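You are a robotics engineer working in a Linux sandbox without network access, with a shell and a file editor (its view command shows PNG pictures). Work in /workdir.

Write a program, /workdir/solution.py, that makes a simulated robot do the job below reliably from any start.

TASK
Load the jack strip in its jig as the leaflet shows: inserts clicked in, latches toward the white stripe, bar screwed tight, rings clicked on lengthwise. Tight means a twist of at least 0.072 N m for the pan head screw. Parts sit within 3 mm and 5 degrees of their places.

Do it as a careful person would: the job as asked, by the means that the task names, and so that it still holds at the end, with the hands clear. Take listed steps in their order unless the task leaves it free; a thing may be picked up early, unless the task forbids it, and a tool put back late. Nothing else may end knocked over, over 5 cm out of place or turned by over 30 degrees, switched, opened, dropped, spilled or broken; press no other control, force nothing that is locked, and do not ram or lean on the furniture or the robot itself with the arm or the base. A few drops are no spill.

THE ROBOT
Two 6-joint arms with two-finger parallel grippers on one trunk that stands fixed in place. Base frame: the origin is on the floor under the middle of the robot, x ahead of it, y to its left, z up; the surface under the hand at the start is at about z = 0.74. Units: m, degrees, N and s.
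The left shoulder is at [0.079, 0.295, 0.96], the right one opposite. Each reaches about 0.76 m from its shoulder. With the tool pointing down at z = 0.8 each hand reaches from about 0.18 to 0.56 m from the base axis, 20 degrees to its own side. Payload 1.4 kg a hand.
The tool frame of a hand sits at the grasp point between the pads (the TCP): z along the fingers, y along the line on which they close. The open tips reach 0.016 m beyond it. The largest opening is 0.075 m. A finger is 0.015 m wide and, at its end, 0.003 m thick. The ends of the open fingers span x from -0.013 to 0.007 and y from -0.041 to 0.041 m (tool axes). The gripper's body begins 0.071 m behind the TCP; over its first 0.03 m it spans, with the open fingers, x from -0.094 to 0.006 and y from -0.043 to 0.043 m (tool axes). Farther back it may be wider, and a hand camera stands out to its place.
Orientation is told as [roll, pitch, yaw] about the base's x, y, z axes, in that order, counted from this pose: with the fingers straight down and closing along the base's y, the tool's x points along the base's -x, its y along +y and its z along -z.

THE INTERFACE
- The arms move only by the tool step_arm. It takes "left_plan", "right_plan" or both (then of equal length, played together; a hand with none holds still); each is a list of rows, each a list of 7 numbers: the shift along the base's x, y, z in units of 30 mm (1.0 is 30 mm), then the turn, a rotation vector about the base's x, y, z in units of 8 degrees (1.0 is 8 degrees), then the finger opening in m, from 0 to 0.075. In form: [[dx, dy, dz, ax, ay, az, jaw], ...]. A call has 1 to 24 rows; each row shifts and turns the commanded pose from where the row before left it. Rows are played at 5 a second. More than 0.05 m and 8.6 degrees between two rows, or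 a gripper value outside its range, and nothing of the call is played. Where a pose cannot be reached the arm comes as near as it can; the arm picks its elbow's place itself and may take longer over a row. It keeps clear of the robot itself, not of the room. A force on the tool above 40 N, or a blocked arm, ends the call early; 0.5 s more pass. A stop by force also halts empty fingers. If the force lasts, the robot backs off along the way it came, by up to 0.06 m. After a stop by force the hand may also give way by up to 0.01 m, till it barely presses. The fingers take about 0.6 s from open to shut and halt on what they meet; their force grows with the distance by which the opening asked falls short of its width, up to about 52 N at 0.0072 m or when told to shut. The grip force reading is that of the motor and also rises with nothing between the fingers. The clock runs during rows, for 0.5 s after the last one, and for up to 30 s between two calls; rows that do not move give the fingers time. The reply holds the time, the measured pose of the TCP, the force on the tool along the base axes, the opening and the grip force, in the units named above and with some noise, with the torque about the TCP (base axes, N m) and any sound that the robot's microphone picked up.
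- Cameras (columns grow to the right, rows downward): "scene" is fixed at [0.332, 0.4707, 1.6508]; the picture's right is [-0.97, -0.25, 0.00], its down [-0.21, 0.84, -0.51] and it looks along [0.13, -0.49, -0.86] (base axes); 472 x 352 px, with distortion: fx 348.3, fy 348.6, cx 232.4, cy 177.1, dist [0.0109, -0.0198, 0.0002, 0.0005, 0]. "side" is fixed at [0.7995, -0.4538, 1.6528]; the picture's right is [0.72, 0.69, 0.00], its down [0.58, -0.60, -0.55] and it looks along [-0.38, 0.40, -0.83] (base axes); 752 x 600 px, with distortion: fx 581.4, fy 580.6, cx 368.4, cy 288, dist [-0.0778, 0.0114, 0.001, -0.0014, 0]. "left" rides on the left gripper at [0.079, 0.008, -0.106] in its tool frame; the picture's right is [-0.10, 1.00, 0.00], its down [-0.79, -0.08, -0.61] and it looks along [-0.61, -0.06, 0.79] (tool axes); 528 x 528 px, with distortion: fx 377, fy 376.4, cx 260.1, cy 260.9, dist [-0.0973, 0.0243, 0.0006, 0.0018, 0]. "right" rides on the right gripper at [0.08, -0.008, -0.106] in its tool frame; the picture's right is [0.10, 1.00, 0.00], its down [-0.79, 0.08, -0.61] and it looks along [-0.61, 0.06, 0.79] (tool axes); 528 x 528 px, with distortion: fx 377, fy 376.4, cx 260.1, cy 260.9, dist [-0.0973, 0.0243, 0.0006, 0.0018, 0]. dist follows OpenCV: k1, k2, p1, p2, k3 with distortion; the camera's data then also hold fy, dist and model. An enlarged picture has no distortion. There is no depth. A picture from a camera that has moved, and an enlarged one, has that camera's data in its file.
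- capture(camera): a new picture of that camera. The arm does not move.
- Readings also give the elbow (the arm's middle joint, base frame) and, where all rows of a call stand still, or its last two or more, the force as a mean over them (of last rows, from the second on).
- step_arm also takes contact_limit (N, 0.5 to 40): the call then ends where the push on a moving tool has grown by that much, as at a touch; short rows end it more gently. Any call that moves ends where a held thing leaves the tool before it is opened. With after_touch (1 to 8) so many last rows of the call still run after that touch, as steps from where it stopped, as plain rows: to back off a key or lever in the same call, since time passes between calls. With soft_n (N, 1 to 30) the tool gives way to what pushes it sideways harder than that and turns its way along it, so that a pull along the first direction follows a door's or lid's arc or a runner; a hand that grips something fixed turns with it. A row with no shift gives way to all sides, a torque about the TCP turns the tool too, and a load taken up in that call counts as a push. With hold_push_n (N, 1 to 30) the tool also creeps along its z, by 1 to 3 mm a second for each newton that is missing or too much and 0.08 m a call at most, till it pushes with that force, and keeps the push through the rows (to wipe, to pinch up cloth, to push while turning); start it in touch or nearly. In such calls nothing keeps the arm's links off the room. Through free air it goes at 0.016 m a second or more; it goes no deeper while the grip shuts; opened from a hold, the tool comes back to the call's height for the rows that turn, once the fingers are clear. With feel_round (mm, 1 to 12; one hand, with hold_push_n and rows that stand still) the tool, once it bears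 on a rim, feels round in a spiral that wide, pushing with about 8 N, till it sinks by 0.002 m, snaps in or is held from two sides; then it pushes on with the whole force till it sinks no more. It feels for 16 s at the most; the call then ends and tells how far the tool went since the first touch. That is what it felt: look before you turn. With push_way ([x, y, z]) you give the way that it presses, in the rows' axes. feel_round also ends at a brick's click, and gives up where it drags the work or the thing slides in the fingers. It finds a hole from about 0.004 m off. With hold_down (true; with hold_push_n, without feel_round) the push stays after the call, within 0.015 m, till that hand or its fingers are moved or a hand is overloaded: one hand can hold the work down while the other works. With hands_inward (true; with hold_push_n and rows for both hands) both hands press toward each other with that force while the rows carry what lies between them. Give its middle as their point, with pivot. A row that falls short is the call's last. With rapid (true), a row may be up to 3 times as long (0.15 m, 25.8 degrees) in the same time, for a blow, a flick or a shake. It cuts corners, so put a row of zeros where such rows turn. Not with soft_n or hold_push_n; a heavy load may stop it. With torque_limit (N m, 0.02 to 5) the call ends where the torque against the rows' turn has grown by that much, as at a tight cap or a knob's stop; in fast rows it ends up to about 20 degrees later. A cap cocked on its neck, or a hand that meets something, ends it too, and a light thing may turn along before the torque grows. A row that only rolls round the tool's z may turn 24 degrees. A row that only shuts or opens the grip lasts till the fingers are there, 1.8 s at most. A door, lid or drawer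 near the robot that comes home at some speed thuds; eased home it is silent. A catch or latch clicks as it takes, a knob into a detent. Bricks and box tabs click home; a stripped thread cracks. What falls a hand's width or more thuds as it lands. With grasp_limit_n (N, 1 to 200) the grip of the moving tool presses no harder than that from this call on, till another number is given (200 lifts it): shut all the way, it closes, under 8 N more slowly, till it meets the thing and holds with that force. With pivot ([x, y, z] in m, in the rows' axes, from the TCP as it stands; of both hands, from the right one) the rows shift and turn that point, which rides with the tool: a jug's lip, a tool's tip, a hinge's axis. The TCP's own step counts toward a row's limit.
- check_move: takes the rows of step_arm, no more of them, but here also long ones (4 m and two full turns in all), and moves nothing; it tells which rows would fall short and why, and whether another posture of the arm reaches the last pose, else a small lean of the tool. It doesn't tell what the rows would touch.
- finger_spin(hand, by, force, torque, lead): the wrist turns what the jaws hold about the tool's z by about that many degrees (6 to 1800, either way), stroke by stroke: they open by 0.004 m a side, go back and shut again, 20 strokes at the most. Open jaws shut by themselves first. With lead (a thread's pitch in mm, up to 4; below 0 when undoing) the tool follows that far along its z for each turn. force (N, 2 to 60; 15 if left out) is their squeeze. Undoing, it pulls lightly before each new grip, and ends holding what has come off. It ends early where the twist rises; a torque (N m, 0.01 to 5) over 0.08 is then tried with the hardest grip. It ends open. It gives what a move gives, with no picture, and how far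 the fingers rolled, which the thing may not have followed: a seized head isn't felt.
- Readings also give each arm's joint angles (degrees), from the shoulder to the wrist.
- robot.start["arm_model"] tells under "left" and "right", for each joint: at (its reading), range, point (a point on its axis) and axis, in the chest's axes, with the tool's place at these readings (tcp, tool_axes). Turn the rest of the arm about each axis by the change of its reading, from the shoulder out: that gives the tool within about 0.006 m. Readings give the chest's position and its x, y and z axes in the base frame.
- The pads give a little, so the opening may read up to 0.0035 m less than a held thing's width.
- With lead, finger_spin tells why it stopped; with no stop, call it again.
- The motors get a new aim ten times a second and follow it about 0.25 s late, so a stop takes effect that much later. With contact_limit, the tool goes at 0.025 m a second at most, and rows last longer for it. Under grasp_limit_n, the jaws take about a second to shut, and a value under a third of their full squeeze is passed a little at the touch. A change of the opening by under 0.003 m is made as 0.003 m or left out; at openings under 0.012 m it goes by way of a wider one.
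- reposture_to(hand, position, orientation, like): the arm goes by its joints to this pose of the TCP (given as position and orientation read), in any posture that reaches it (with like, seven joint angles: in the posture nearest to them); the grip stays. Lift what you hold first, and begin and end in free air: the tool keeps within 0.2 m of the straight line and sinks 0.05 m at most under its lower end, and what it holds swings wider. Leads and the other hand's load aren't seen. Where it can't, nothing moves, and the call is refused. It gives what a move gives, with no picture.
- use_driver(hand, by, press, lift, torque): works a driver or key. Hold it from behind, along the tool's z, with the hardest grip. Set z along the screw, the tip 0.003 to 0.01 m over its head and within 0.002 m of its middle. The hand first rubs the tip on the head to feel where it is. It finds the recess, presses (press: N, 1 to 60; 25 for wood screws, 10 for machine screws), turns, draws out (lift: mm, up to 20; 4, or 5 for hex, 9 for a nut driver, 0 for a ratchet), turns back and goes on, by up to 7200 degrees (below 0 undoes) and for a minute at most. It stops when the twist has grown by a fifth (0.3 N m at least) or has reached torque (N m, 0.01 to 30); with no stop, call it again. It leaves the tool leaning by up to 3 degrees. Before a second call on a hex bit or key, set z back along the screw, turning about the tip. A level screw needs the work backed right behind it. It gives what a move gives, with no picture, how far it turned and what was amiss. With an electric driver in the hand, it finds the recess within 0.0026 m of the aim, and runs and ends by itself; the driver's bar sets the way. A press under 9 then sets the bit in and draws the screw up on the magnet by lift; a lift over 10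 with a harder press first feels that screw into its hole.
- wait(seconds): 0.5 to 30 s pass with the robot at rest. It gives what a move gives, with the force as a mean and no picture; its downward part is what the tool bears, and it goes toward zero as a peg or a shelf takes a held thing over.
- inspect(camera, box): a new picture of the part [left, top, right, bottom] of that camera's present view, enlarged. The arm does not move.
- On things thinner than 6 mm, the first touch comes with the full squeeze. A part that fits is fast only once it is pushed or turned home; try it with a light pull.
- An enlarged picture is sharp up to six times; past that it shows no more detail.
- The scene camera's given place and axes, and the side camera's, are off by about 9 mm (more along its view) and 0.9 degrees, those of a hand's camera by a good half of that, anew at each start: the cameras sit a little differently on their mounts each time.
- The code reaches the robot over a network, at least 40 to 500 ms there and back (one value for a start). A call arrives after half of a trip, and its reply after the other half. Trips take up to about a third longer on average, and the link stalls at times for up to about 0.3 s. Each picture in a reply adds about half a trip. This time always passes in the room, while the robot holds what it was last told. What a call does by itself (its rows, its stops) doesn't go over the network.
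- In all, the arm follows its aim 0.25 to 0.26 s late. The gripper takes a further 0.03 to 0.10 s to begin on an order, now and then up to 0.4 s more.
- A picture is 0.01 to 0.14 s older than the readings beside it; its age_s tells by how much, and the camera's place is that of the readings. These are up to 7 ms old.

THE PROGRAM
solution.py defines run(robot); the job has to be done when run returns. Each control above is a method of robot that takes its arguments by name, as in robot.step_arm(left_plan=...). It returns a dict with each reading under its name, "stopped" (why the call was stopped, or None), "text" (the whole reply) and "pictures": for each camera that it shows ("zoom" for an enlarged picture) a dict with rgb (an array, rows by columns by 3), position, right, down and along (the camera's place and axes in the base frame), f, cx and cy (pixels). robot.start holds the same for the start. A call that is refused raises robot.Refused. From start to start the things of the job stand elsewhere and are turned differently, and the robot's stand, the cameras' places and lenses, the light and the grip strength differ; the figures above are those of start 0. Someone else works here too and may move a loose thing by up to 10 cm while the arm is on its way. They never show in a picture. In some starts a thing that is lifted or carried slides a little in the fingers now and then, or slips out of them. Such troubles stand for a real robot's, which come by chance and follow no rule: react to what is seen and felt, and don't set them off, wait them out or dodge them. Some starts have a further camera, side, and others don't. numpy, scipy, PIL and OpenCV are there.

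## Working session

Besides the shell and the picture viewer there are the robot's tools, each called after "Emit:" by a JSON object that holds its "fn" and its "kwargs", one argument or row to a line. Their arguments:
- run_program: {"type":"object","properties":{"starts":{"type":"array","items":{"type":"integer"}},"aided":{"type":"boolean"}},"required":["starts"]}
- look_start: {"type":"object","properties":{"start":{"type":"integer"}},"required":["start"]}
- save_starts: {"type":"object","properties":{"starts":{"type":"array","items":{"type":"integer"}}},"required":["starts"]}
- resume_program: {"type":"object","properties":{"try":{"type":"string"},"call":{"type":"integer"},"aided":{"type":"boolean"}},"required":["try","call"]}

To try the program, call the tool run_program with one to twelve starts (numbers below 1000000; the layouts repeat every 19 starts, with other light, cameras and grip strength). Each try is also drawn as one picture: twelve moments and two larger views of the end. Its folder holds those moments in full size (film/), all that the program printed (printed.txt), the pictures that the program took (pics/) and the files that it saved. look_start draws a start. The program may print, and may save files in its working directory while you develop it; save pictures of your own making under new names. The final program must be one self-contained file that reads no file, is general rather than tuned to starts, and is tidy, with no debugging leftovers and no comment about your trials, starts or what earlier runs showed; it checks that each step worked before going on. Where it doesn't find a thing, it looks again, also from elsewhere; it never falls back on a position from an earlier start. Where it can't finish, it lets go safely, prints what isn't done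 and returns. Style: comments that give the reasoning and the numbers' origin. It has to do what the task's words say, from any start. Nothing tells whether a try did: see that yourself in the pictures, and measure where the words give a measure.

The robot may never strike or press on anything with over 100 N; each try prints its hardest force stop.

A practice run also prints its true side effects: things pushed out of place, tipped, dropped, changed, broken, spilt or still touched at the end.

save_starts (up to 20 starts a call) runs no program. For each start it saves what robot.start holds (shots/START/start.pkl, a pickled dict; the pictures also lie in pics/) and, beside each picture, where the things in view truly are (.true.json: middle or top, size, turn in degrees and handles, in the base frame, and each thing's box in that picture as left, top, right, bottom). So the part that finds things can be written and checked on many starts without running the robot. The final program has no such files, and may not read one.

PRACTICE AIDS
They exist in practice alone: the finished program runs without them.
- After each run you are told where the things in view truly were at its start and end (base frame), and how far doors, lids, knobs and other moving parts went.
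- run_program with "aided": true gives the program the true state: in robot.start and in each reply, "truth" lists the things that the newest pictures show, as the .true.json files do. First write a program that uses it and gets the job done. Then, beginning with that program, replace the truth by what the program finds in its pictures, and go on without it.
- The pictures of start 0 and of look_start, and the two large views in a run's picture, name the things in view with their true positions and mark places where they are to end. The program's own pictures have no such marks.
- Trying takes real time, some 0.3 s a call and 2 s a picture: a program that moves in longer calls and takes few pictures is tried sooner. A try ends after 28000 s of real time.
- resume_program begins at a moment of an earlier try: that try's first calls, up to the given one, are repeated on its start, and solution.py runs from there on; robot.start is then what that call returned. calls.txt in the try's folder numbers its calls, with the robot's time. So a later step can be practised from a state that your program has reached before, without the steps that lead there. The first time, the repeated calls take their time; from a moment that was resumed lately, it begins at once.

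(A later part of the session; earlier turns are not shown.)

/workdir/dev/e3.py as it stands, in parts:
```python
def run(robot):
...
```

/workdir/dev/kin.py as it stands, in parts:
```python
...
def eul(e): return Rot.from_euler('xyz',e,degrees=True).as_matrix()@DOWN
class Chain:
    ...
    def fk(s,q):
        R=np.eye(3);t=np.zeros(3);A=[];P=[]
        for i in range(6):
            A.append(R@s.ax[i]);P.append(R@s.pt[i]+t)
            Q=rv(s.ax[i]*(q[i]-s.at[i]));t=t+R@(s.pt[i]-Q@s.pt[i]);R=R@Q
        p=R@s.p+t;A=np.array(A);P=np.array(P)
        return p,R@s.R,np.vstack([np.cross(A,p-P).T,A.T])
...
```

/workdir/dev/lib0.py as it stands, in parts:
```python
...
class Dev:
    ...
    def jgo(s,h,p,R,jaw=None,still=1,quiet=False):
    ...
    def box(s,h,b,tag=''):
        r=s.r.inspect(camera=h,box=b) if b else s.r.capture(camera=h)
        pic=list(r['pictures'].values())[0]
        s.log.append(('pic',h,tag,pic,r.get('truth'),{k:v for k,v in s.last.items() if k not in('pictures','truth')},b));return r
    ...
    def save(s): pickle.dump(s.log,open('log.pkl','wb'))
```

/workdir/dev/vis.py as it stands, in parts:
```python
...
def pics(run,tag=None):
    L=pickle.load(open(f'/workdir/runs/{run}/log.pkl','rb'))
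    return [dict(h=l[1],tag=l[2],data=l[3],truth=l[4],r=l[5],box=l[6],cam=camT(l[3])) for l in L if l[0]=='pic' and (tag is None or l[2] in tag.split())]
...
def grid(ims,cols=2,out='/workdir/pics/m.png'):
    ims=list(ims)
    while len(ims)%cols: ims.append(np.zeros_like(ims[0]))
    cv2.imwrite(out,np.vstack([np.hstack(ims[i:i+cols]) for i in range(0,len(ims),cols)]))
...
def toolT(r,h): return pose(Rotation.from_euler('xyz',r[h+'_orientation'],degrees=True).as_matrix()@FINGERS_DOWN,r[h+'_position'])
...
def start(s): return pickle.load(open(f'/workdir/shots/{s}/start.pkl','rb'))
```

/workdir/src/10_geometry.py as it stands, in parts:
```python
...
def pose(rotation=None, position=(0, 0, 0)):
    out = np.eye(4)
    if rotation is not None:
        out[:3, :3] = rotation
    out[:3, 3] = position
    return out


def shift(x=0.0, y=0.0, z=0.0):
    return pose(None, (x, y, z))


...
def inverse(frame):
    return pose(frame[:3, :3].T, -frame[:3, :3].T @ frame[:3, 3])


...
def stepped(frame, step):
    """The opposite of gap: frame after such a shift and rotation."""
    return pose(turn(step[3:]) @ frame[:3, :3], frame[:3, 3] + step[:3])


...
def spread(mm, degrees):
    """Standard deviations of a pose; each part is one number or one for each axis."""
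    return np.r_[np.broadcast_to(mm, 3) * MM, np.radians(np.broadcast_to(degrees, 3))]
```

```bash
cd /workdir/dev && cat > cal4.py <<'E'
from vis import *
from kin import Chain
from scipy.optimize import least_squares
O=pickle.load(open('cal1.pkl','rb'));W=shift(.505,0,.768)
def fkp(c,q):
    p,R,J=c.fk(q);return pose(R,p),J
def lever(c,q):
    p,R,J=c.fk(q);return -(J[2]+np.cross(J[3:].T,R@[0,0,-.12])[:,2])
MODES=dict(baset=[.02]*3,baser=[.05]*3,gain=[.05]*6,sag=[.1]*3,back=[.005]*6)
for mode in sys.argv[1:]:
  print(mode);ms=mode.split('+')
  for run in('004_start1','004_start2','004_start3'):
    for h in('left','right'):
        A=[o for o in O if o['run']==run and o['tag']=='strip' and o['h']==h];c=Chain(start(int(run[-1])),h);pq=None
        for o in A:
            o['q']=np.radians(o['r'][h+'_joint angles'])[[0,1,3,4,5,6]];o['tool']=toolT(o['r'],h);o['F0']=fkp(c,o['q'])[0];o['lev']=lever(c,o['q'])
            o['dir']=np.zeros(6) if pq is None else np.sign(o['q']-pq);pq=o['q']
        A=[o for o in A if o['score']>.5]
        qm=np.mean([o['q'] for o in A],0)
        def split(x): return dict(zip(ms,np.split(x[12:],np.cumsum([len(MODES[m]) for m in ms]))))
        def err(x,o):
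            p=split(x);dq=x[:6].copy()
            if 'sag' in p:dq[1:4]+=p['sag']*o['lev'][1:4]
            if 'gain' in p:dq+=p['gain']*(o['q']-qm)
            if 'back' in p:dq+=p['back']*o['dir']
            cam=fkp(c,o['q']+dq)[0]@inverse(o['F0'])@o['cam'];M=inverse(o['tool'])@o['cam']
            cam=cam@inverse(M)@stepped(M,x[6:12])
            e=gap(cam@o['T'],stepped(W,np.r_[p.get('baset',[0,0,0]),p.get('baser',[0,0,0])]))
            e[1]-=o.get('k',0)*.0195
            return e
        pr=np.concatenate([np.radians([3]*6),spread(5,.6)]+[MODES[m] for m in ms])
        r=least_squares(lambda x:np.r_[np.concatenate([err(x,o)/spread(1,.15) for o in A]),x/pr],0*pr,loss='soft_l1',f_scale=1,max_nfev=15)
        for o in A:o['k']=o.get('k',0)+np.round(err(r.x,o)[1]/.0195)
        r=least_squares(lambda x:np.r_[np.concatenate([err(x,o)/spread(.8,.15) for o in A]),x/pr],r.x,max_nfev=8)
        E=np.array([err(r.x,o) for o in A])*U
        print(run[-1],h[0],np.degrees(r.x[:6]).round(1),(r.x[6:12]*U).round(1),*[(v*(1e3 if m=='baset' else 100 if m=='gain' else 57.3)).round(2) for m,v in split(r.x).items()],'rms',E.std(0))
E
python3 cal4.py baset baser baset+baser gain baset+sag+back
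```

```text
baset
1 l [-0.1  0.4 -0.5 -4.3 -0.8  0.4] [ 3.7  1.1  8.9  0.2 -0.1 -0. ] [22.52 -5.56 -2.82] rms [0.38 0.85 0.86 0.13 0.11 0.11]
1 r [-0.6  0.1 -0.3  2.2 -1.7 -3.9] [-2.8  4.3  9.5 -0.6 -0.6 -0.3] [-6.65 -1.12  1.95] rms [0.56 0.64 0.74 0.13 0.06 0.14]
2 l [ 0.4  0.1 -0.4  5.3  0.1 -0.9] [ 4.   0.5 -1.7 -0.4 -0.5  0. ] [-18.09  -1.51   6.15] rms [0.54 0.75 0.63 0.11 0.16 0.08]
2 r [ 0.3 -0.4  0.4  0.9  1.7 -1.3] [ 4.1  0.4  4.7  0.2 -0.1 -0.1] [-2.92 -4.11  1.84] rms [0.75 0.86 0.85 0.16 0.12 0.15]
3 l [ 0.1  0.1  0.5 -0.   0.8 -1.7] [-9.2  0.7  8.4 -0.1 -0.2 -0. ] [-0.01  2.01 -0.95] rms [0.6  0.84 0.84 0.13 0.09 0.14]
3 r [-0.1 -0.3 -0.   1.6 -0.3  4.1] [ 4.1  3.1 -2.9 -0.2  0.2  0.1] [-5.28  2.68  4.31] rms [0.67 0.79 0.65 0.12 0.07 0.13]
baser
1 l [ 0.3  1.1 -0.8 -1.4 -1.3  0.8] [ 2.8  1.9 -4.2  0.2  0.1 -0.1] [ 1.03  3.34 -0.21] rms [1.04 1.19 1.66 0.26 0.18 0.1 ]
1 r [-1.1  0.2 -0.6  1.6 -2.1 -3.7] [-2.6  4.1 13.3 -0.6 -0.6 -0.3] [ 0.77 -0.37 -0.57] rms [0.61 0.86 0.7  0.15 0.09 0.13]
2 l [-0.8  0.3 -0.6  3.3  0.  -0.8] [ 4.3 -0.1  6.6 -0.4 -0.6  0.1] [-0.96 -1.65  1.25] rms [0.8  1.33 1.47 0.25 0.18 0.09]
2 r [ 0.4  0.1 -0.4  0.9  1.3 -1.2] [ 4.   0.1  7.2  0.2 -0.1 -0.1] [ 0.52 -0.01 -0.01] rms [0.83 1.05 0.61 0.17 0.16 0.15]
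3 l [-0.   0.1  0.4  0.1  0.3 -1.4] [-9.4  0.7  8.6 -0.1 -0.2 -0. ] [-0.6   0.28  0.34] rms [0.66 0.81 0.52 0.12 0.1  0.13]
3 r [-0.8 -0.   0.1  1.  -0.6  4.3] [ 4.3  3.1 -0.6 -0.2  0.1  0.1] [ 0.42 -0.03 -0.8 ] rms [0.67 0.84 0.59 0.12 0.08 0.12]
baset+baser
1 l [-0.6  1.2 -0.6 -4.1 -1.2  0.7] [ 3.5  1.1  6.9  0.2 -0.  -0. ] [20.7  -1.49 -8.14] [0.03 1.12 0.65] rms [0.4  0.69 0.66 0.1  0.11 0.1 ]
1 r [-0.6  0.1 -0.2  2.2 -2.  -3.7] [-2.9  4.3  9.5 -0.6 -0.6 -0.3] [-7.54 -0.11  1.78] [ 0.34  0.28 -0.21] rms [0.56 0.63 0.42 0.13 0.07 0.13]
2 l [-0.3  0.5 -0.4  5.4 -0.1 -0.9] [ 3.8  0.5 -2.5 -0.4 -0.4  0. ] [-16.16   3.98   3.89] [0.05 0.5  0.79] rms [0.56 0.71 0.59 0.1  0.16 0.08]
2 r [ 2.1  0.4  0.3  0.9  1.4 -1.1] [ 3.8  0.4  3.5  0.2 -0.  -0. ] [-14.6    9.23  -3.7 ] [-0.05  0.86  1.53] rms [0.72 0.77 0.55 0.14 0.1  0.15]
3 l [ 0.1  0.7  0.5  0.2  0.3 -1.4] [-9.5  0.9  6.7 -0.1 -0.1  0. ] [-4.41  1.79 -4.77] [-0.14  1.11  0.26] rms [0.59 0.7  0.51 0.1  0.09 0.13]
3 r [-0.4 -0.5  0.1  1.6 -0.6  4.3] [ 4.1  3.1 -2.6 -0.2  0.2  0.1] [-4.28  1.92  5.62] [ 0.38  0.04 -0.39] rms [0.65 0.8  0.44 0.12 0.08 0.12]
gain
1 l [ 0.6 -5.5  8.3 -7.1 -0.7  1. ] [ 5.   1.6 10.7  0.2 -0.2 -0.1] [ 1.64 -2.37 -5.6  -3.56 -1.21  0.13] rms [1.28 1.33 1.3  0.2  0.3  0.21]
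1 r [-0.9  1.7 -2.5  2.8 -1.7 -4.2] [-3.   3.8  9.4 -0.7 -0.6 -0.3] [-0.87  0.23  0.9   0.29  0.2  -0.03] rms [0.65 0.76 0.72 0.16 0.11 0.15]
2 l [-0.8  4.7 -5.6  5.9  0.  -2. ] [ 3.2  0.2 -7.3 -0.4 -0.4  0.1] [-2.34 -2.09  0.24 -0.49  1.3  -0.1 ] rms [1.07 0.9  0.77 0.27 0.19 0.14]
2 r [ 0.5  1.  -0.9  0.8  1.7 -1.2] [ 4.   0.5  1.8  0.2 -0.1 -0. ] [-1.3  -0.06  0.51  0.35  0.68 -0.08] rms [0.79 0.81 0.79 0.17 0.11 0.11]
3 l [ 0.3  0.6  0.3 -0.3  0.8 -1.5] [-9.2  0.6  4.7 -0.1 -0.2 -0. ] [-1.41 -1.09 -1.03 -0.67  0.3  -0.05] rms [0.7  0.68 0.75 0.13 0.08 0.12]
3 r [-0.7  0.5 -0.7  1.5 -0.3  3.5] [ 4.1  2.6 -1.  -0.3  0.2  0.1] [-0.1  -0.64 -0.25 -0.39 -0.23 -0.01] rms [0.77 0.84 0.64 0.13 0.13 0.13]
baset+sag+back
1 l [-0.1 -0.2  0.8 -4.1 -0.8  0.4] [ 3.6  1.1  7.5  0.2 -0.1 -0.1] [21.77 -5.34 -0.15] [ 0.95 -5.29  4.61] [-0.04 -0.06 -0.06 -0.03 -0.01 -0.02] rms [0.39 0.78 0.69 0.13 0.1  0.1 ]
1 r [-0.6 -0.4 -0.2  2.5 -1.7 -3.9] [-2.9  4.3  8.  -0.6 -0.6 -0.3] [-7.19 -1.08  5.19] [ 0.94 -1.46  1.04] [-0.08 -0.01  0.03  0.01 -0.05 -0.02] rms [0.48 0.46 0.69 0.12 0.05 0.13]
2 l [ 0.4  0.7 -0.4  5.3  0.1 -0.9] [ 4.   0.4 -1.6 -0.4 -0.5  0.1] [-16.9   -2.15   4.93] [-0.42 -1.85  2.66] [-0.04 -0.03  0.   -0.02 -0.05 -0.03] rms [0.52 0.7  0.45 0.13 0.13 0.07]
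2 r [ 0.4 -1.2  0.5  1.5  1.7 -1.3] [ 3.9  0.4  2.1  0.2 -0.1 -0.1] [-3.98 -4.2   7.45] [ 1.34 -1.79  0.59] [-0.09 -0.02 -0.01 -0.04 -0.01 -0.  ] rms [0.7  0.63 0.77 0.16 0.11 0.11]
3 l [ 0.2 -0.7  1.4  0.1  0.9 -1.7] [-9.4  0.9  5.9 -0.1 -0.2 -0. ] [-0.98  2.    2.61] [ 1.36 -3.59  2.02] [-0.08 -0.07 -0.05 -0.01 -0.02 -0.01] rms [0.55 0.65 0.69 0.13 0.09 0.12]
3 r [-0.1 -0.2 -0.1  1.8 -0.3  4.1] [ 4.2  3.1 -2.9 -0.2  0.2  0.1] [-4.99  3.22  4.31] [ 0.19 -0.64  1.93] [-0.06 -0.01  0.03  0.01 -0.06 -0.03] rms [0.63 0.73 0.62 0.09 0.05 0.12]
```

```bash
cd /workdir
cat > dev/e4.py <<'E'
def run(robot):
    D=Dev(robot)
    try:
        D.jgo('right',[0.22,-0.45,0.95],eul([0,0,-30]),quiet=True)
        D.jgo('left',[0.50,0.0,1.03],eul([0,-55,-15]),quiet=True);D.box('left',[80,0,420,340],'leaf')
        D.jgo('left',[0.22,0.45,0.95],eul([0,0,30]),quiet=True)
        D.box('scene',None,'scene')
        p=robot.start['pictures']['scene'];R=np.array([p['right'],p['down'],p['along']])
        for y in(-.3,0,.3):
            c=np.array([[x,y+d,.75] for x in(.28,.72) for d in(-.19,.19)]);v=(c-p['position'])@R.T;u=v[:,:2]/v[:,2:]*p['f']+[p['cx'],p['cy']]
            u=np.clip(u,0,np.array(p['rgb'].shape[1::-1])-1)
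            D.box('scene',[int(a) for a in(*u.min(0),*u.max(0))],'tile')
    finally: D.save()
E
cat dev/kin.py dev/lib0.py dev/e4.py > solution.py
cd dev; python3 - <<'E'
from vis import *
for s in range(19):
    st=start(s);p=st['pictures']['scene'];print(s,p['position'],p['along'],p['rgb'].shape,round(p['f']),list(st['pictures']),st['pictures']['left']['rgb'].shape,st['pictures']['left']['f'],st['chest position'],st['chest axes'][0])
print({k:v for k,v in st['pictures']['left'].items() if k!='rgb'}, list(st['pictures']['left']['right']));print(st['arm_model']['left'])
E
```

```text
0 [0.33 0.47 1.65] [ 0.13 -0.49 -0.86] (352, 472, 3) 348 ['scene', 'right', 'left', 'side'] (528, 528, 3) 377.0 [0.0, -0.0, 0.96] [1.0, -0.0004, 0.0]
1 [0.53 0.73 1.42] [-0.09 -0.74 -0.67] (352, 472, 3) 382 ['scene', 'right', 'left', 'side'] (528, 528, 3) 377.0 [0.0, 0.0, 0.9598] [1.0, -0.0004, 0.0]
2 [ 0.34 -0.64  1.62] [ 0.17  0.62 -0.77] (352, 472, 3) 380 ['scene', 'right', 'left', 'side'] (528, 528, 3) 377.0 [-0.0002, -0.0, 0.9601] [1.0, 0.0, 0.0]
3 [ 0.09 -0.38  1.71] [ 0.37  0.39 -0.84] (352, 472, 3) 440 ['scene', 'right', 'left', 'side'] (528, 528, 3) 377.0 [0.0001, -0.0, 0.9599] [1.0, -0.0004, 0.0]
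4 [ 0.35 -0.69  1.53] [ 0.2   0.68 -0.7 ] (352, 472, 3) 385 ['scene', 'right', 'left', 'side'] (528, 528, 3) 377.0 [0.0001, 0.0001, 0.96] [1.0, -0.0004, 0.0]
5 [ 0.7  -0.71  1.52] [-0.28  0.69 -0.67] (352, 472, 3) 406 ['scene', 'right', 'left', 'side'] (528, 528, 3) 377.0 [-0.0001, -0.0001, 0.9599] [1.0, 0.0, 0.0]
6 [ 0.34 -0.77  1.46] [ 0.16  0.75 -0.64] (352, 472, 3) 426 ['scene', 'right', 'left', 'side'] (528, 528, 3) 377.0 [-0.0, -0.0002, 0.96] [1.0, -0.0004, 0.0]
7 [-0.07  0.47  1.93] [ 0.39 -0.39 -0.83] (352, 472, 3) 473 ['scene', 'right', 'left', 'side'] (528, 528, 3) 377.0 [-0.0, -0.0, 0.9599] [1.0, -0.0004, 0.0]
8 [0.62 0.74 1.54] [-0.18 -0.68 -0.71] (352, 472, 3) 411 ['scene', 'right', 'left', 'side'] (528, 528, 3) 377.0 [-0.0001, 0.0, 0.9601] [1.0, -0.0004, 0.0]
9 [0.35 0.61 1.66] [ 0.14 -0.59 -0.79] (352, 472, 3) 379 ['scene', 'right', 'left', 'side'] (528, 528, 3) 377.0 [0.0001, 0.0001, 0.96] [1.0, -0.0004, 0.0]
10 [0.36 0.99 1.79] [ 0.07 -0.73 -0.69] (352, 472, 3) 473 ['scene', 'right', 'left', 'side'] (528, 528, 3) 377.0 [0.0, -0.0001, 0.9602] [1.0, -0.0004, 0.0]
11 [0.45 0.7  1.62] [ 0.09 -0.64 -0.76] (352, 472, 3) 422 ['scene', 'right', 'left', 'side'] (528, 528, 3) 377.0 [-0.0001, -0.0002, 0.9601] [1.0, -0.0004, 0.0]
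12 [0.42 0.81 1.47] [ 0.08 -0.76 -0.64] (352, 472, 3) 407 ['scene', 'right', 'left', 'side'] (528, 528, 3) 377.0 [0.0002, 0.0002, 0.9599] [1.0, -0.0004, 0.0]
13 [ 0.5  -0.63  1.65] [-0.01  0.63 -0.78] (352, 472, 3) 385 ['scene', 'right', 'left', 'side'] (528, 528, 3) 377.0 [-0.0, 0.0, 0.96] [1.0, 0.0, 0.0]
14 [ 0.47 -0.57  1.71] [ 0.09  0.53 -0.85] (352, 472, 3) 351 ['scene', 'right', 'left', 'side'] (528, 528, 3) 377.0 [0.0, -0.0002, 0.9599] [1.0, -0.0004, 0.0]
15 [ 0.6  -0.75  1.55] [-0.19  0.7  -0.69] (352, 472, 3) 406 ['scene', 'right', 'left', 'side'] (528, 528, 3) 377.0 [0.0001, -0.0001, 0.9601] [1.0, 0.0, 0.0]
16 [0.72 0.77 1.48] [-0.32 -0.68 -0.66] (352, 472, 3) 403 ['scene', 'right', 'left', 'side'] (528, 528, 3) 377.0 [-0.0, -0.0002, 0.96] [1.0, -0.0004, 0.0]
17 [0.41 0.59 1.69] [ 0.05 -0.56 -0.83] (352, 472, 3) 382 ['scene', 'right', 'left', 'side'] (528, 528, 3) 377.0 [-0.0001, 0.0, 0.96] [1.0, -0.0004, 0.0]
18 [0.33 0.59 1.7 ] [ 0.16 -0.56 -0.81] (352, 472, 3) 408 ['scene', 'right', 'left', 'side'] (528, 528, 3) 377.0 [-0.0, -0.0001, 0.9598] [1.0, -0.0004, 0.0]
{'position': array([0.16, 0.49, 1.09]), 'right': array([0.09, 1.  , 0.01]), 'down': array([ 0.79, -0.08,  0.61]), 'along': array([ 0.61, -0.05, -0.79]), 'f': 377.0, 'cx': 260.1, 'cy': 260.9, 'fy': 376.4, 'dist': array([-0.1 ,  0.02,  0.  ,  0.  ,  0.  ]), 'model': 'radial', 'age_s': 0.024} [np.float64(0.091), np.float64(0.9958), np.float64(0.0091)]
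{'at': [-38.12, 3.9, 0.0, 100.64, 75.21, 90.46, -37.8], 'range': [[-148.0, 173.0], [-88.0, 118.0], [0.0, 0.0], [2.0, 175.0], [-88.0, 88.0], [2.0, 178.0], [-118.0, 118.0]], 'point': [[0.06, 0.3, -0.0409], [0.0758, 0.3123, 0.0], [0.0758, 0.3123, 0.0], [0.0899, 0.3234, 0.2634], [0.2883, 0.4791, 0.26], [0.3196, 0.5037, 0.1861], [0.2885, 0.4796, 0.1507]], 'axis': [[0.0, 0.0, -1.0], [-0.6173, 0.7868, 0.0], [0.0, 0.0, 0.0], [-0.6173, 0.7868, 0.0], [-0.6173, 0.7868, 0.0], [0.7868, 0.6172, 0.0044], [0.0015, -0.009, 1.0]], 'slides': [False, False, False, False, False, False, False], 'tcp': [0.2443, 0.4806, 0.0197], 'tool_axes': [[-1.0, -0.0056, 0.0014], [-0.0056, 0.9999, 0.0091], [-0.0015, 0.009, -1.0]]}
```

Emit:
{"fn": "run_program", "kwargs": {
  "starts": [19,20,21,22,23,24]
}}

```text
start 19: the program ran to its end; ended at 15 s after 8 calls; force stops 0; side effects: none; picture: runs/006_start19/film.png
truly, at the start (base frame, m): cable support bar middle [0.46, 0.203, 0.746], turned 1.0 degrees; blue data jack middle [0.405, 0.258, 0.755], turned -94.0 degrees; yellow phone jack middle [0.41, -0.199, 0.755], turned -84.0 degrees; white coax coupler middle [0.541, 0.343, 0.757], turned -69.0 degrees; blue data jack middle [0.368, -0.307, 0.755], turned 1.0 degrees; green fiber coupler middle [0.481, -0.373, 0.756], turned -111.0 degrees; red alarm jack middle [0.443, 0.278, 0.755], turned 86.0 degrees; blue data jack middle [0.375, 0.334, 0.755], turned -137.0 degrees; white coax coupler middle [0.664, -0.112, 0.757], turned -57.0 degrees; yellow phone jack middle [0.436, -0.318, 0.755], turned 7.0 degrees; green fiber coupler middle [0.555, -0.288, 0.756], turned -84.0 degrees; pan head screw middle [0.6, 0.36, 0.757], turned -90.0 degrees; orange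 cable ring middle [0.6, -0.245, 0.762], turned 0.0 degrees; pan head screw middle [0.6, 0.31, 0.757], turned -90.0 degrees; orange cable ring middle [0.6, -0.295, 0.762], turned 0.0 degrees; jack strip middle [0.505, 0.0, 0.784], turned -90.0 degrees
truly, at the end (base frame, m): cable support bar middle [0.46, 0.203, 0.746], turned 1.0 degrees; blue data jack middle [0.405, 0.258, 0.755], turned -94.0 degrees; yellow phone jack middle [0.41, -0.199, 0.755], turned -84.0 degrees; white coax coupler middle [0.541, 0.343, 0.757], turned -69.0 degrees; blue data jack middle [0.368, -0.307, 0.755], turned 1.0 degrees; green fiber coupler middle [0.481, -0.373, 0.756], turned -111.0 degrees; red alarm jack middle [0.443, 0.278, 0.755], turned 86.0 degrees; blue data jack middle [0.375, 0.334, 0.755], turned -137.0 degrees; white coax coupler middle [0.664, -0.112, 0.757], turned -57.0 degrees; yellow phone jack middle [0.436, -0.318, 0.755], turned 7.0 degrees; green fiber coupler middle [0.555, -0.288, 0.756], turned -84.0 degrees; pan head screw middle [0.6, 0.36, 0.757], turned -90.0 degrees; orange cable ring middle [0.6, -0.245, 0.762], turned 0.0 degrees; pan head screw middle [0.6, 0.31, 0.757], turned -90.0 degrees; orange cable ring middle [0.6, -0.295, 0.762], turned 0.0 degrees

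start 20: the program ran to its end; ended at 17 s after 8 calls; force stops 0; side effects: none; picture: runs/006_start20/film.png
truly, at the start (base frame, m): cable support bar middle [0.518, 0.201, 0.746], turned 3.0 degrees; blue data jack middle [0.475, 0.277, 0.755], turned -111.0 degrees; yellow phone jack middle [0.374, -0.161, 0.755], turned -98.0 degrees; white coax coupler middle [0.403, 0.245, 0.757], turned -115.0 degrees; blue data jack middle [0.411, -0.19, 0.755], turned 4.0 degrees; green fiber coupler middle [0.415, -0.238, 0.756], turned -100.0 degrees; red alarm jack middle [0.516, 0.27, 0.755], turned 59.0 degrees; blue data jack middle [0.517, 0.343, 0.755], turned -114.0 degrees; white coax coupler middle [0.419, -0.14, 0.757], turned -69.0 degrees; yellow phone jack middle [0.511, -0.232, 0.755], turned 4.0 degrees; green fiber coupler middle [0.627, -0.174, 0.756], turned -97.0 degrees; pan head screw middle [0.6, 0.36, 0.757], turned -90.0 degrees; orange cable ring middle [0.6, -0.245, 0.762], turned 0.0 degrees; pan head screw middle [0.6, 0.31, 0.757], turned -90.0 degrees; orange cable ring middle [0.6, -0.295, 0.762], turned 0.0 degrees; cross screwdriver middle [0.527, -0.436, 0.755], turned 23.0 degrees
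truly, at the end (base frame, m): cable support bar middle [0.518, 0.201, 0.746], turned 3.0 degrees; blue data jack middle [0.475, 0.277, 0.755], turned -111.0 degrees; yellow phone jack middle [0.374, -0.161, 0.755], turned -98.0 degrees; white coax coupler middle [0.403, 0.245, 0.757], turned -115.0 degrees; blue data jack middle [0.411, -0.19, 0.755], turned 4.0 degrees; green fiber coupler middle [0.415, -0.238, 0.756], turned -100.0 degrees; red alarm jack middle [0.516, 0.27, 0.755], turned 59.0 degrees; blue data jack middle [0.517, 0.343, 0.755], turned -114.0 degrees; white coax coupler middle [0.419, -0.14, 0.757], turned -69.0 degrees; yellow phone jack middle [0.511, -0.232, 0.755], turned 4.0 degrees; green fiber coupler middle [0.627, -0.174, 0.756], turned -97.0 degrees; pan head screw middle [0.6, 0.36, 0.757], turned -90.0 degrees; orange cable ring middle [0.6, -0.245, 0.762], turned 0.0 degrees; pan head screw middle [0.6, 0.31, 0.757], turned -90.0 degrees; orange cable ring middle [0.6, -0.295, 0.762], turned 0.0 degrees; cross screwdriver middle [0.527, -0.436, 0.755], turned 23.0 degrees

start 21: the program ran to its end; ended at 17 s after 8 calls; force stops 0; side effects: none; picture: runs/006_start21/film.png
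truly, at the start (base frame, m): cable support bar middle [0.519, 0.194, 0.746], turned 16.0 degrees; blue data jack middle [0.452, 0.286, 0.755], turned -56.0 degrees; yellow phone jack middle [0.437, -0.252, 0.755], turned -42.0 degrees; white coax coupler middle [0.536, 0.346, 0.757], turned -77.0 degrees; blue data jack middle [0.495, -0.26, 0.755], turned 11.0 degrees; green fiber coupler middle [0.341, -0.252, 0.756], turned -112.0 degrees; red alarm jack middle [0.507, 0.267, 0.755], turned 71.0 degrees; blue data jack middle [0.489, 0.345, 0.755], turned -136.0 degrees; white coax coupler middle [0.609, -0.145, 0.757], turned -90.0 degrees; yellow phone jack middle [0.466, -0.348, 0.755], turned -8.0 degrees; green fiber coupler middle [0.548, -0.199, 0.756], turned -106.0 degrees; pan head screw middle [0.6, 0.36, 0.757], turned -90.0 degrees; orange cable ring middle [0.6, -0.245, 0.762], turned 0.0 degrees; pan head screw middle [0.6, 0.31, 0.757], turned -90.0 degrees; orange cable ring middle [0.6, -0.295, 0.762], turned 0.0 degrees; cross screwdriver middle [0.584, -0.434, 0.755], turned -20.0 degrees
truly, at the end (base frame, m): cable support bar middle [0.519, 0.194, 0.746], turned 16.0 degrees; blue data jack middle [0.452, 0.286, 0.755], turned -56.0 degrees; yellow phone jack middle [0.437, -0.252, 0.755], turned -42.0 degrees; white coax coupler middle [0.536, 0.346, 0.757], turned -77.0 degrees; blue data jack middle [0.495, -0.26, 0.755], turned 11.0 degrees; green fiber coupler middle [0.341, -0.252, 0.756], turned -112.0 degrees; red alarm jack middle [0.507, 0.267, 0.755], turned 71.0 degrees; blue data jack middle [0.489, 0.345, 0.755], turned -136.0 degrees; white coax coupler middle [0.609, -0.145, 0.757], turned -90.0 degrees; yellow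 phone jack middle [0.466, -0.348, 0.755], turned -8.0 degrees; green fiber coupler middle [0.548, -0.199, 0.756], turned -106.0 degrees; pan head screw middle [0.6, 0.36, 0.757], turned -90.0 degrees; orange cable ring middle [0.6, -0.245, 0.762], turned 0.0 degrees; pan head screw middle [0.6, 0.31, 0.757], turned -90.0 degrees; orange cable ring middle [0.6, -0.295, 0.762], turned 0.0 degrees; cross screwdriver middle [0.584, -0.434, 0.755], turned -20.0 degrees

start 22: the program ran to its end; ended at 15 s after 8 calls; force stops 0; side effects: none; picture: runs/006_start22/film.png
truly, at the start (base frame, m): cable support bar middle [0.507, 0.218, 0.746], turned 3.0 degrees; blue data jack middle [0.438, 0.285, 0.755], turned -79.0 degrees; yellow phone jack middle [0.558, -0.176, 0.755], turned -104.0 degrees; white coax coupler middle [0.526, 0.316, 0.757], turned -123.0 degrees; blue data jack middle [0.379, -0.221, 0.755], turned 11.0 degrees; green fiber coupler middle [0.466, -0.348, 0.756], turned -121.0 degrees; red alarm jack middle [0.522, 0.264, 0.755], turned 85.0 degrees; blue data jack middle [0.342, 0.293, 0.755], turned -118.0 degrees; white coax coupler middle [0.645, -0.209, 0.757], turned -77.0 degrees; yellow phone jack middle [0.422, -0.323, 0.755], turned -31.0 degrees; green fiber coupler middle [0.399, -0.275, 0.756], turned -74.0 degrees; pan head screw middle [0.6, 0.36, 0.757], turned -90.0 degrees; orange cable ring middle [0.6, -0.245, 0.762], turned 0.0 degrees; pan head screw middle [0.6, 0.31, 0.757], turned -90.0 degrees; orange cable ring middle [0.6, -0.295, 0.762], turned 0.0 degrees; cross screwdriver middle [0.471, -0.41, 0.755], turned 6.0 degrees
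truly, at the end (base frame, m): cable support bar middle [0.507, 0.218, 0.746], turned 3.0 degrees; blue data jack middle [0.438, 0.285, 0.755], turned -79.0 degrees; yellow phone jack middle [0.558, -0.176, 0.755], turned -104.0 degrees; white coax coupler middle [0.526, 0.316, 0.757], turned -123.0 degrees; blue data jack middle [0.379, -0.221, 0.755], turned 11.0 degrees; green fiber coupler middle [0.466, -0.348, 0.756], turned -121.0 degrees; red alarm jack middle [0.522, 0.264, 0.755], turned 85.0 degrees; blue data jack middle [0.342, 0.293, 0.755], turned -118.0 degrees; white coax coupler middle [0.645, -0.209, 0.757], turned -77.0 degrees; yellow phone jack middle [0.422, -0.323, 0.755], turned -31.0 degrees; green fiber coupler middle [0.399, -0.275, 0.756], turned -74.0 degrees; pan head screw middle [0.6, 0.36, 0.757], turned -90.0 degrees; orange cable ring middle [0.6, -0.245, 0.762], turned 0.0 degrees; pan head screw middle [0.6, 0.31, 0.757], turned -90.0 degrees; orange cable ring middle [0.6, -0.295, 0.762], turned 0.0 degrees; cross screwdriver middle [0.471, -0.41, 0.755], turned 6.0 degrees

start 23: the program ran to its end; ended at 14 s after 8 calls; force stops 0; side effects: none; picture: runs/006_start23/film.png
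truly, at the start (base frame, m): cable support bar middle [0.532, 0.198, 0.746], turned -19.0 degrees; blue data jack middle [0.355, 0.176, 0.755], turned -103.0 degrees; yellow phone jack middle [0.403, -0.26, 0.755], turned -73.0 degrees; white coax coupler middle [0.544, 0.359, 0.757], turned -76.0 degrees; blue data jack middle [0.491, -0.306, 0.755], turned 6.0 degrees; green fiber coupler middle [0.409, -0.314, 0.756], turned -119.0 degrees; red alarm jack middle [0.48, 0.283, 0.755], turned 72.0 degrees; blue data jack middle [0.428, 0.32, 0.755], turned -111.0 degrees; white coax coupler middle [0.628, -0.153, 0.757], turned -80.0 degrees; yellow phone jack middle [0.543, -0.343, 0.755], turned -12.0 degrees; green fiber coupler middle [0.552, -0.301, 0.756], turned -61.0 degrees; pan head screw middle [0.6, 0.36, 0.757], turned -90.0 degrees; orange cable ring middle [0.6, -0.245, 0.762], turned 0.0 degrees; pan head screw middle [0.6, 0.31, 0.757], turned -90.0 degrees; orange cable ring middle [0.6, -0.295, 0.762], turned 0.0 degrees; cross screwdriver middle [0.557, -0.428, 0.755], turned -12.0 degrees
truly, at the end (base frame, m): cable support bar middle [0.532, 0.198, 0.746], turned -19.0 degrees; blue data jack middle [0.355, 0.176, 0.755], turned -103.0 degrees; yellow phone jack middle [0.403, -0.26, 0.755], turned -73.0 degrees; white coax coupler middle [0.544, 0.359, 0.757], turned -76.0 degrees; blue data jack middle [0.491, -0.306, 0.755], turned 6.0 degrees; green fiber coupler middle [0.409, -0.314, 0.756], turned -119.0 degrees; red alarm jack middle [0.48, 0.283, 0.755], turned 72.0 degrees; blue data jack middle [0.428, 0.32, 0.755], turned -111.0 degrees; white coax coupler middle [0.628, -0.153, 0.757], turned -80.0 degrees; yellow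 phone jack middle [0.543, -0.343, 0.755], turned -12.0 degrees; green fiber coupler middle [0.552, -0.301, 0.756], turned -61.0 degrees; pan head screw middle [0.6, 0.36, 0.757], turned -90.0 degrees; orange cable ring middle [0.6, -0.245, 0.762], turned 0.0 degrees; pan head screw middle [0.6, 0.31, 0.757], turned -90.0 degrees; orange cable ring middle [0.6, -0.295, 0.762], turned 0.0 degrees; cross screwdriver middle [0.557, -0.428, 0.755], turned -12.0 degrees

start 24: the program ran to its end; ended at 13 s after 8 calls; force stops 0; side effects: none; picture: runs/006_start24/film.png
truly, at the start (base frame, m): cable support bar middle [0.525, 0.188, 0.746], turned -14.0 degrees; blue data jack middle [0.35, 0.286, 0.755], turned -58.0 degrees; yellow phone jack middle [0.432, -0.268, 0.755], turned -81.0 degrees; white coax coupler middle [0.413, 0.362, 0.757], turned -84.0 degrees; blue data jack middle [0.486, -0.22, 0.755], turned -2.0 degrees; green fiber coupler middle [0.421, -0.369, 0.756], turned -69.0 degrees; red alarm jack middle [0.47, 0.257, 0.755], turned 89.0 degrees; blue data jack middle [0.447, 0.314, 0.755], turned -128.0 degrees; white coax coupler middle [0.641, -0.145, 0.757], turned -105.0 degrees; yellow phone jack middle [0.471, -0.324, 0.755], turned 5.0 degrees; green fiber coupler middle [0.541, -0.304, 0.756], turned -78.0 degrees; orange cable ring middle [0.6, -0.245, 0.762], turned 0.0 degrees; pan head screw middle [0.6, 0.31, 0.757], turned -90.0 degrees; orange cable ring middle [0.6, -0.295, 0.762], turned 0.0 degrees; cross screwdriver middle [0.513, -0.453, 0.755], turned -5.0 degrees; jack strip middle [0.505, 0.0, 0.784], turned -90.0 degrees
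truly, at the end (base frame, m): cable support bar middle [0.525, 0.188, 0.746], turned -14.0 degrees; blue data jack middle [0.35, 0.286, 0.755], turned -58.0 degrees; yellow phone jack middle [0.432, -0.268, 0.755], turned -81.0 degrees; white coax coupler middle [0.413, 0.362, 0.757], turned -84.0 degrees; blue data jack middle [0.486, -0.22, 0.755], turned -2.0 degrees; green fiber coupler middle [0.421, -0.369, 0.756], turned -69.0 degrees; red alarm jack middle [0.47, 0.257, 0.755], turned 89.0 degrees; blue data jack middle [0.447, 0.314, 0.755], turned -128.0 degrees; white coax coupler middle [0.641, -0.145, 0.757], turned -105.0 degrees; yellow phone jack middle [0.471, -0.324, 0.755], turned 5.0 degrees; green fiber coupler middle [0.541, -0.304, 0.756], turned -78.0 degrees; pan head screw middle [0.6, 0.36, 0.757], turned -90.0 degrees; orange cable ring middle [0.6, -0.245, 0.762], turned 0.0 degrees; pan head screw middle [0.6, 0.31, 0.757], turned -90.0 degrees; orange cable ring middle [0.6, -0.295, 0.762], turned 0.0 degrees; cross screwdriver middle [0.513, -0.453, 0.755], turned -5.0 degrees
```

```bash
cd /workdir && ls runs/006_start19/pics && cd dev && python3 - <<'E'
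from vis import *
ims=[];ims2=[]
for s in range(19,25):
    A=pics(f'006_start{s}')
    print([(a['tag'],a['data']['rgb'].shape,round(a['data']['f']),a['box']) for a in A][2:4])
    ims.append(cv2.resize(A[0]['data']['rgb'][::-1,::-1,::-1],(520,520)))
    for a in A[1:]:
        im=a['data']['rgb'][:,:,::-1];k=min(380/im.shape[1],290/im.shape[0]);im=cv2.resize(im,None,fx=k,fy=k,interpolation=cv2.INTER_AREA);c=np.zeros((290,380,3),np.uint8);c[:im.shape[0],:im.shape[1]]=im;ims2.append(c)
grid(ims,3);grid(ims2[:16],4,'/workdir/pics/m2.png')
E
```

```text
000_left.json
000_left.png
000_right.json
000_right.png
000_scene.json
000_scene.png
000_side.json
000_side.png
004_zoom.json
004_zoom.png
007_scene.json
007_scene.png
008_zoom.json
008_zoom.png
009_zoom.json
009_zoom.png
010_zoom.json
010_zoom.png
[('tile', (351, 472, 3), 652, [206, 141, 451, 351]), ('tile', (351, 472, 3), 724, [136, 77, 355, 266])]
[('tile', (351, 472, 3), 1133, [195, 62, 385, 187]), ('tile', (351, 472, 3), 941, [138, 120, 363, 290])]
[('tile', (351, 472, 3), 1086, [157, 216, 363, 351]), ('tile', (351, 472, 3), 1347, [155, 159, 321, 252])]
[('tile', (351, 472, 3), 1586, [169, 101, 310, 182]), ('tile', (351, 472, 3), 1346, [139, 150, 305, 257])]
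[('tile', (351, 472, 3), 789, [149, 212, 387, 351]), ('tile', (351, 472, 3), 931, [129, 138, 323, 288])]
[('tile', (351, 472, 3), 784, [55, 219, 304, 351]), ('tile', (351, 472, 3), 1027, [115, 150, 305, 265])]
```

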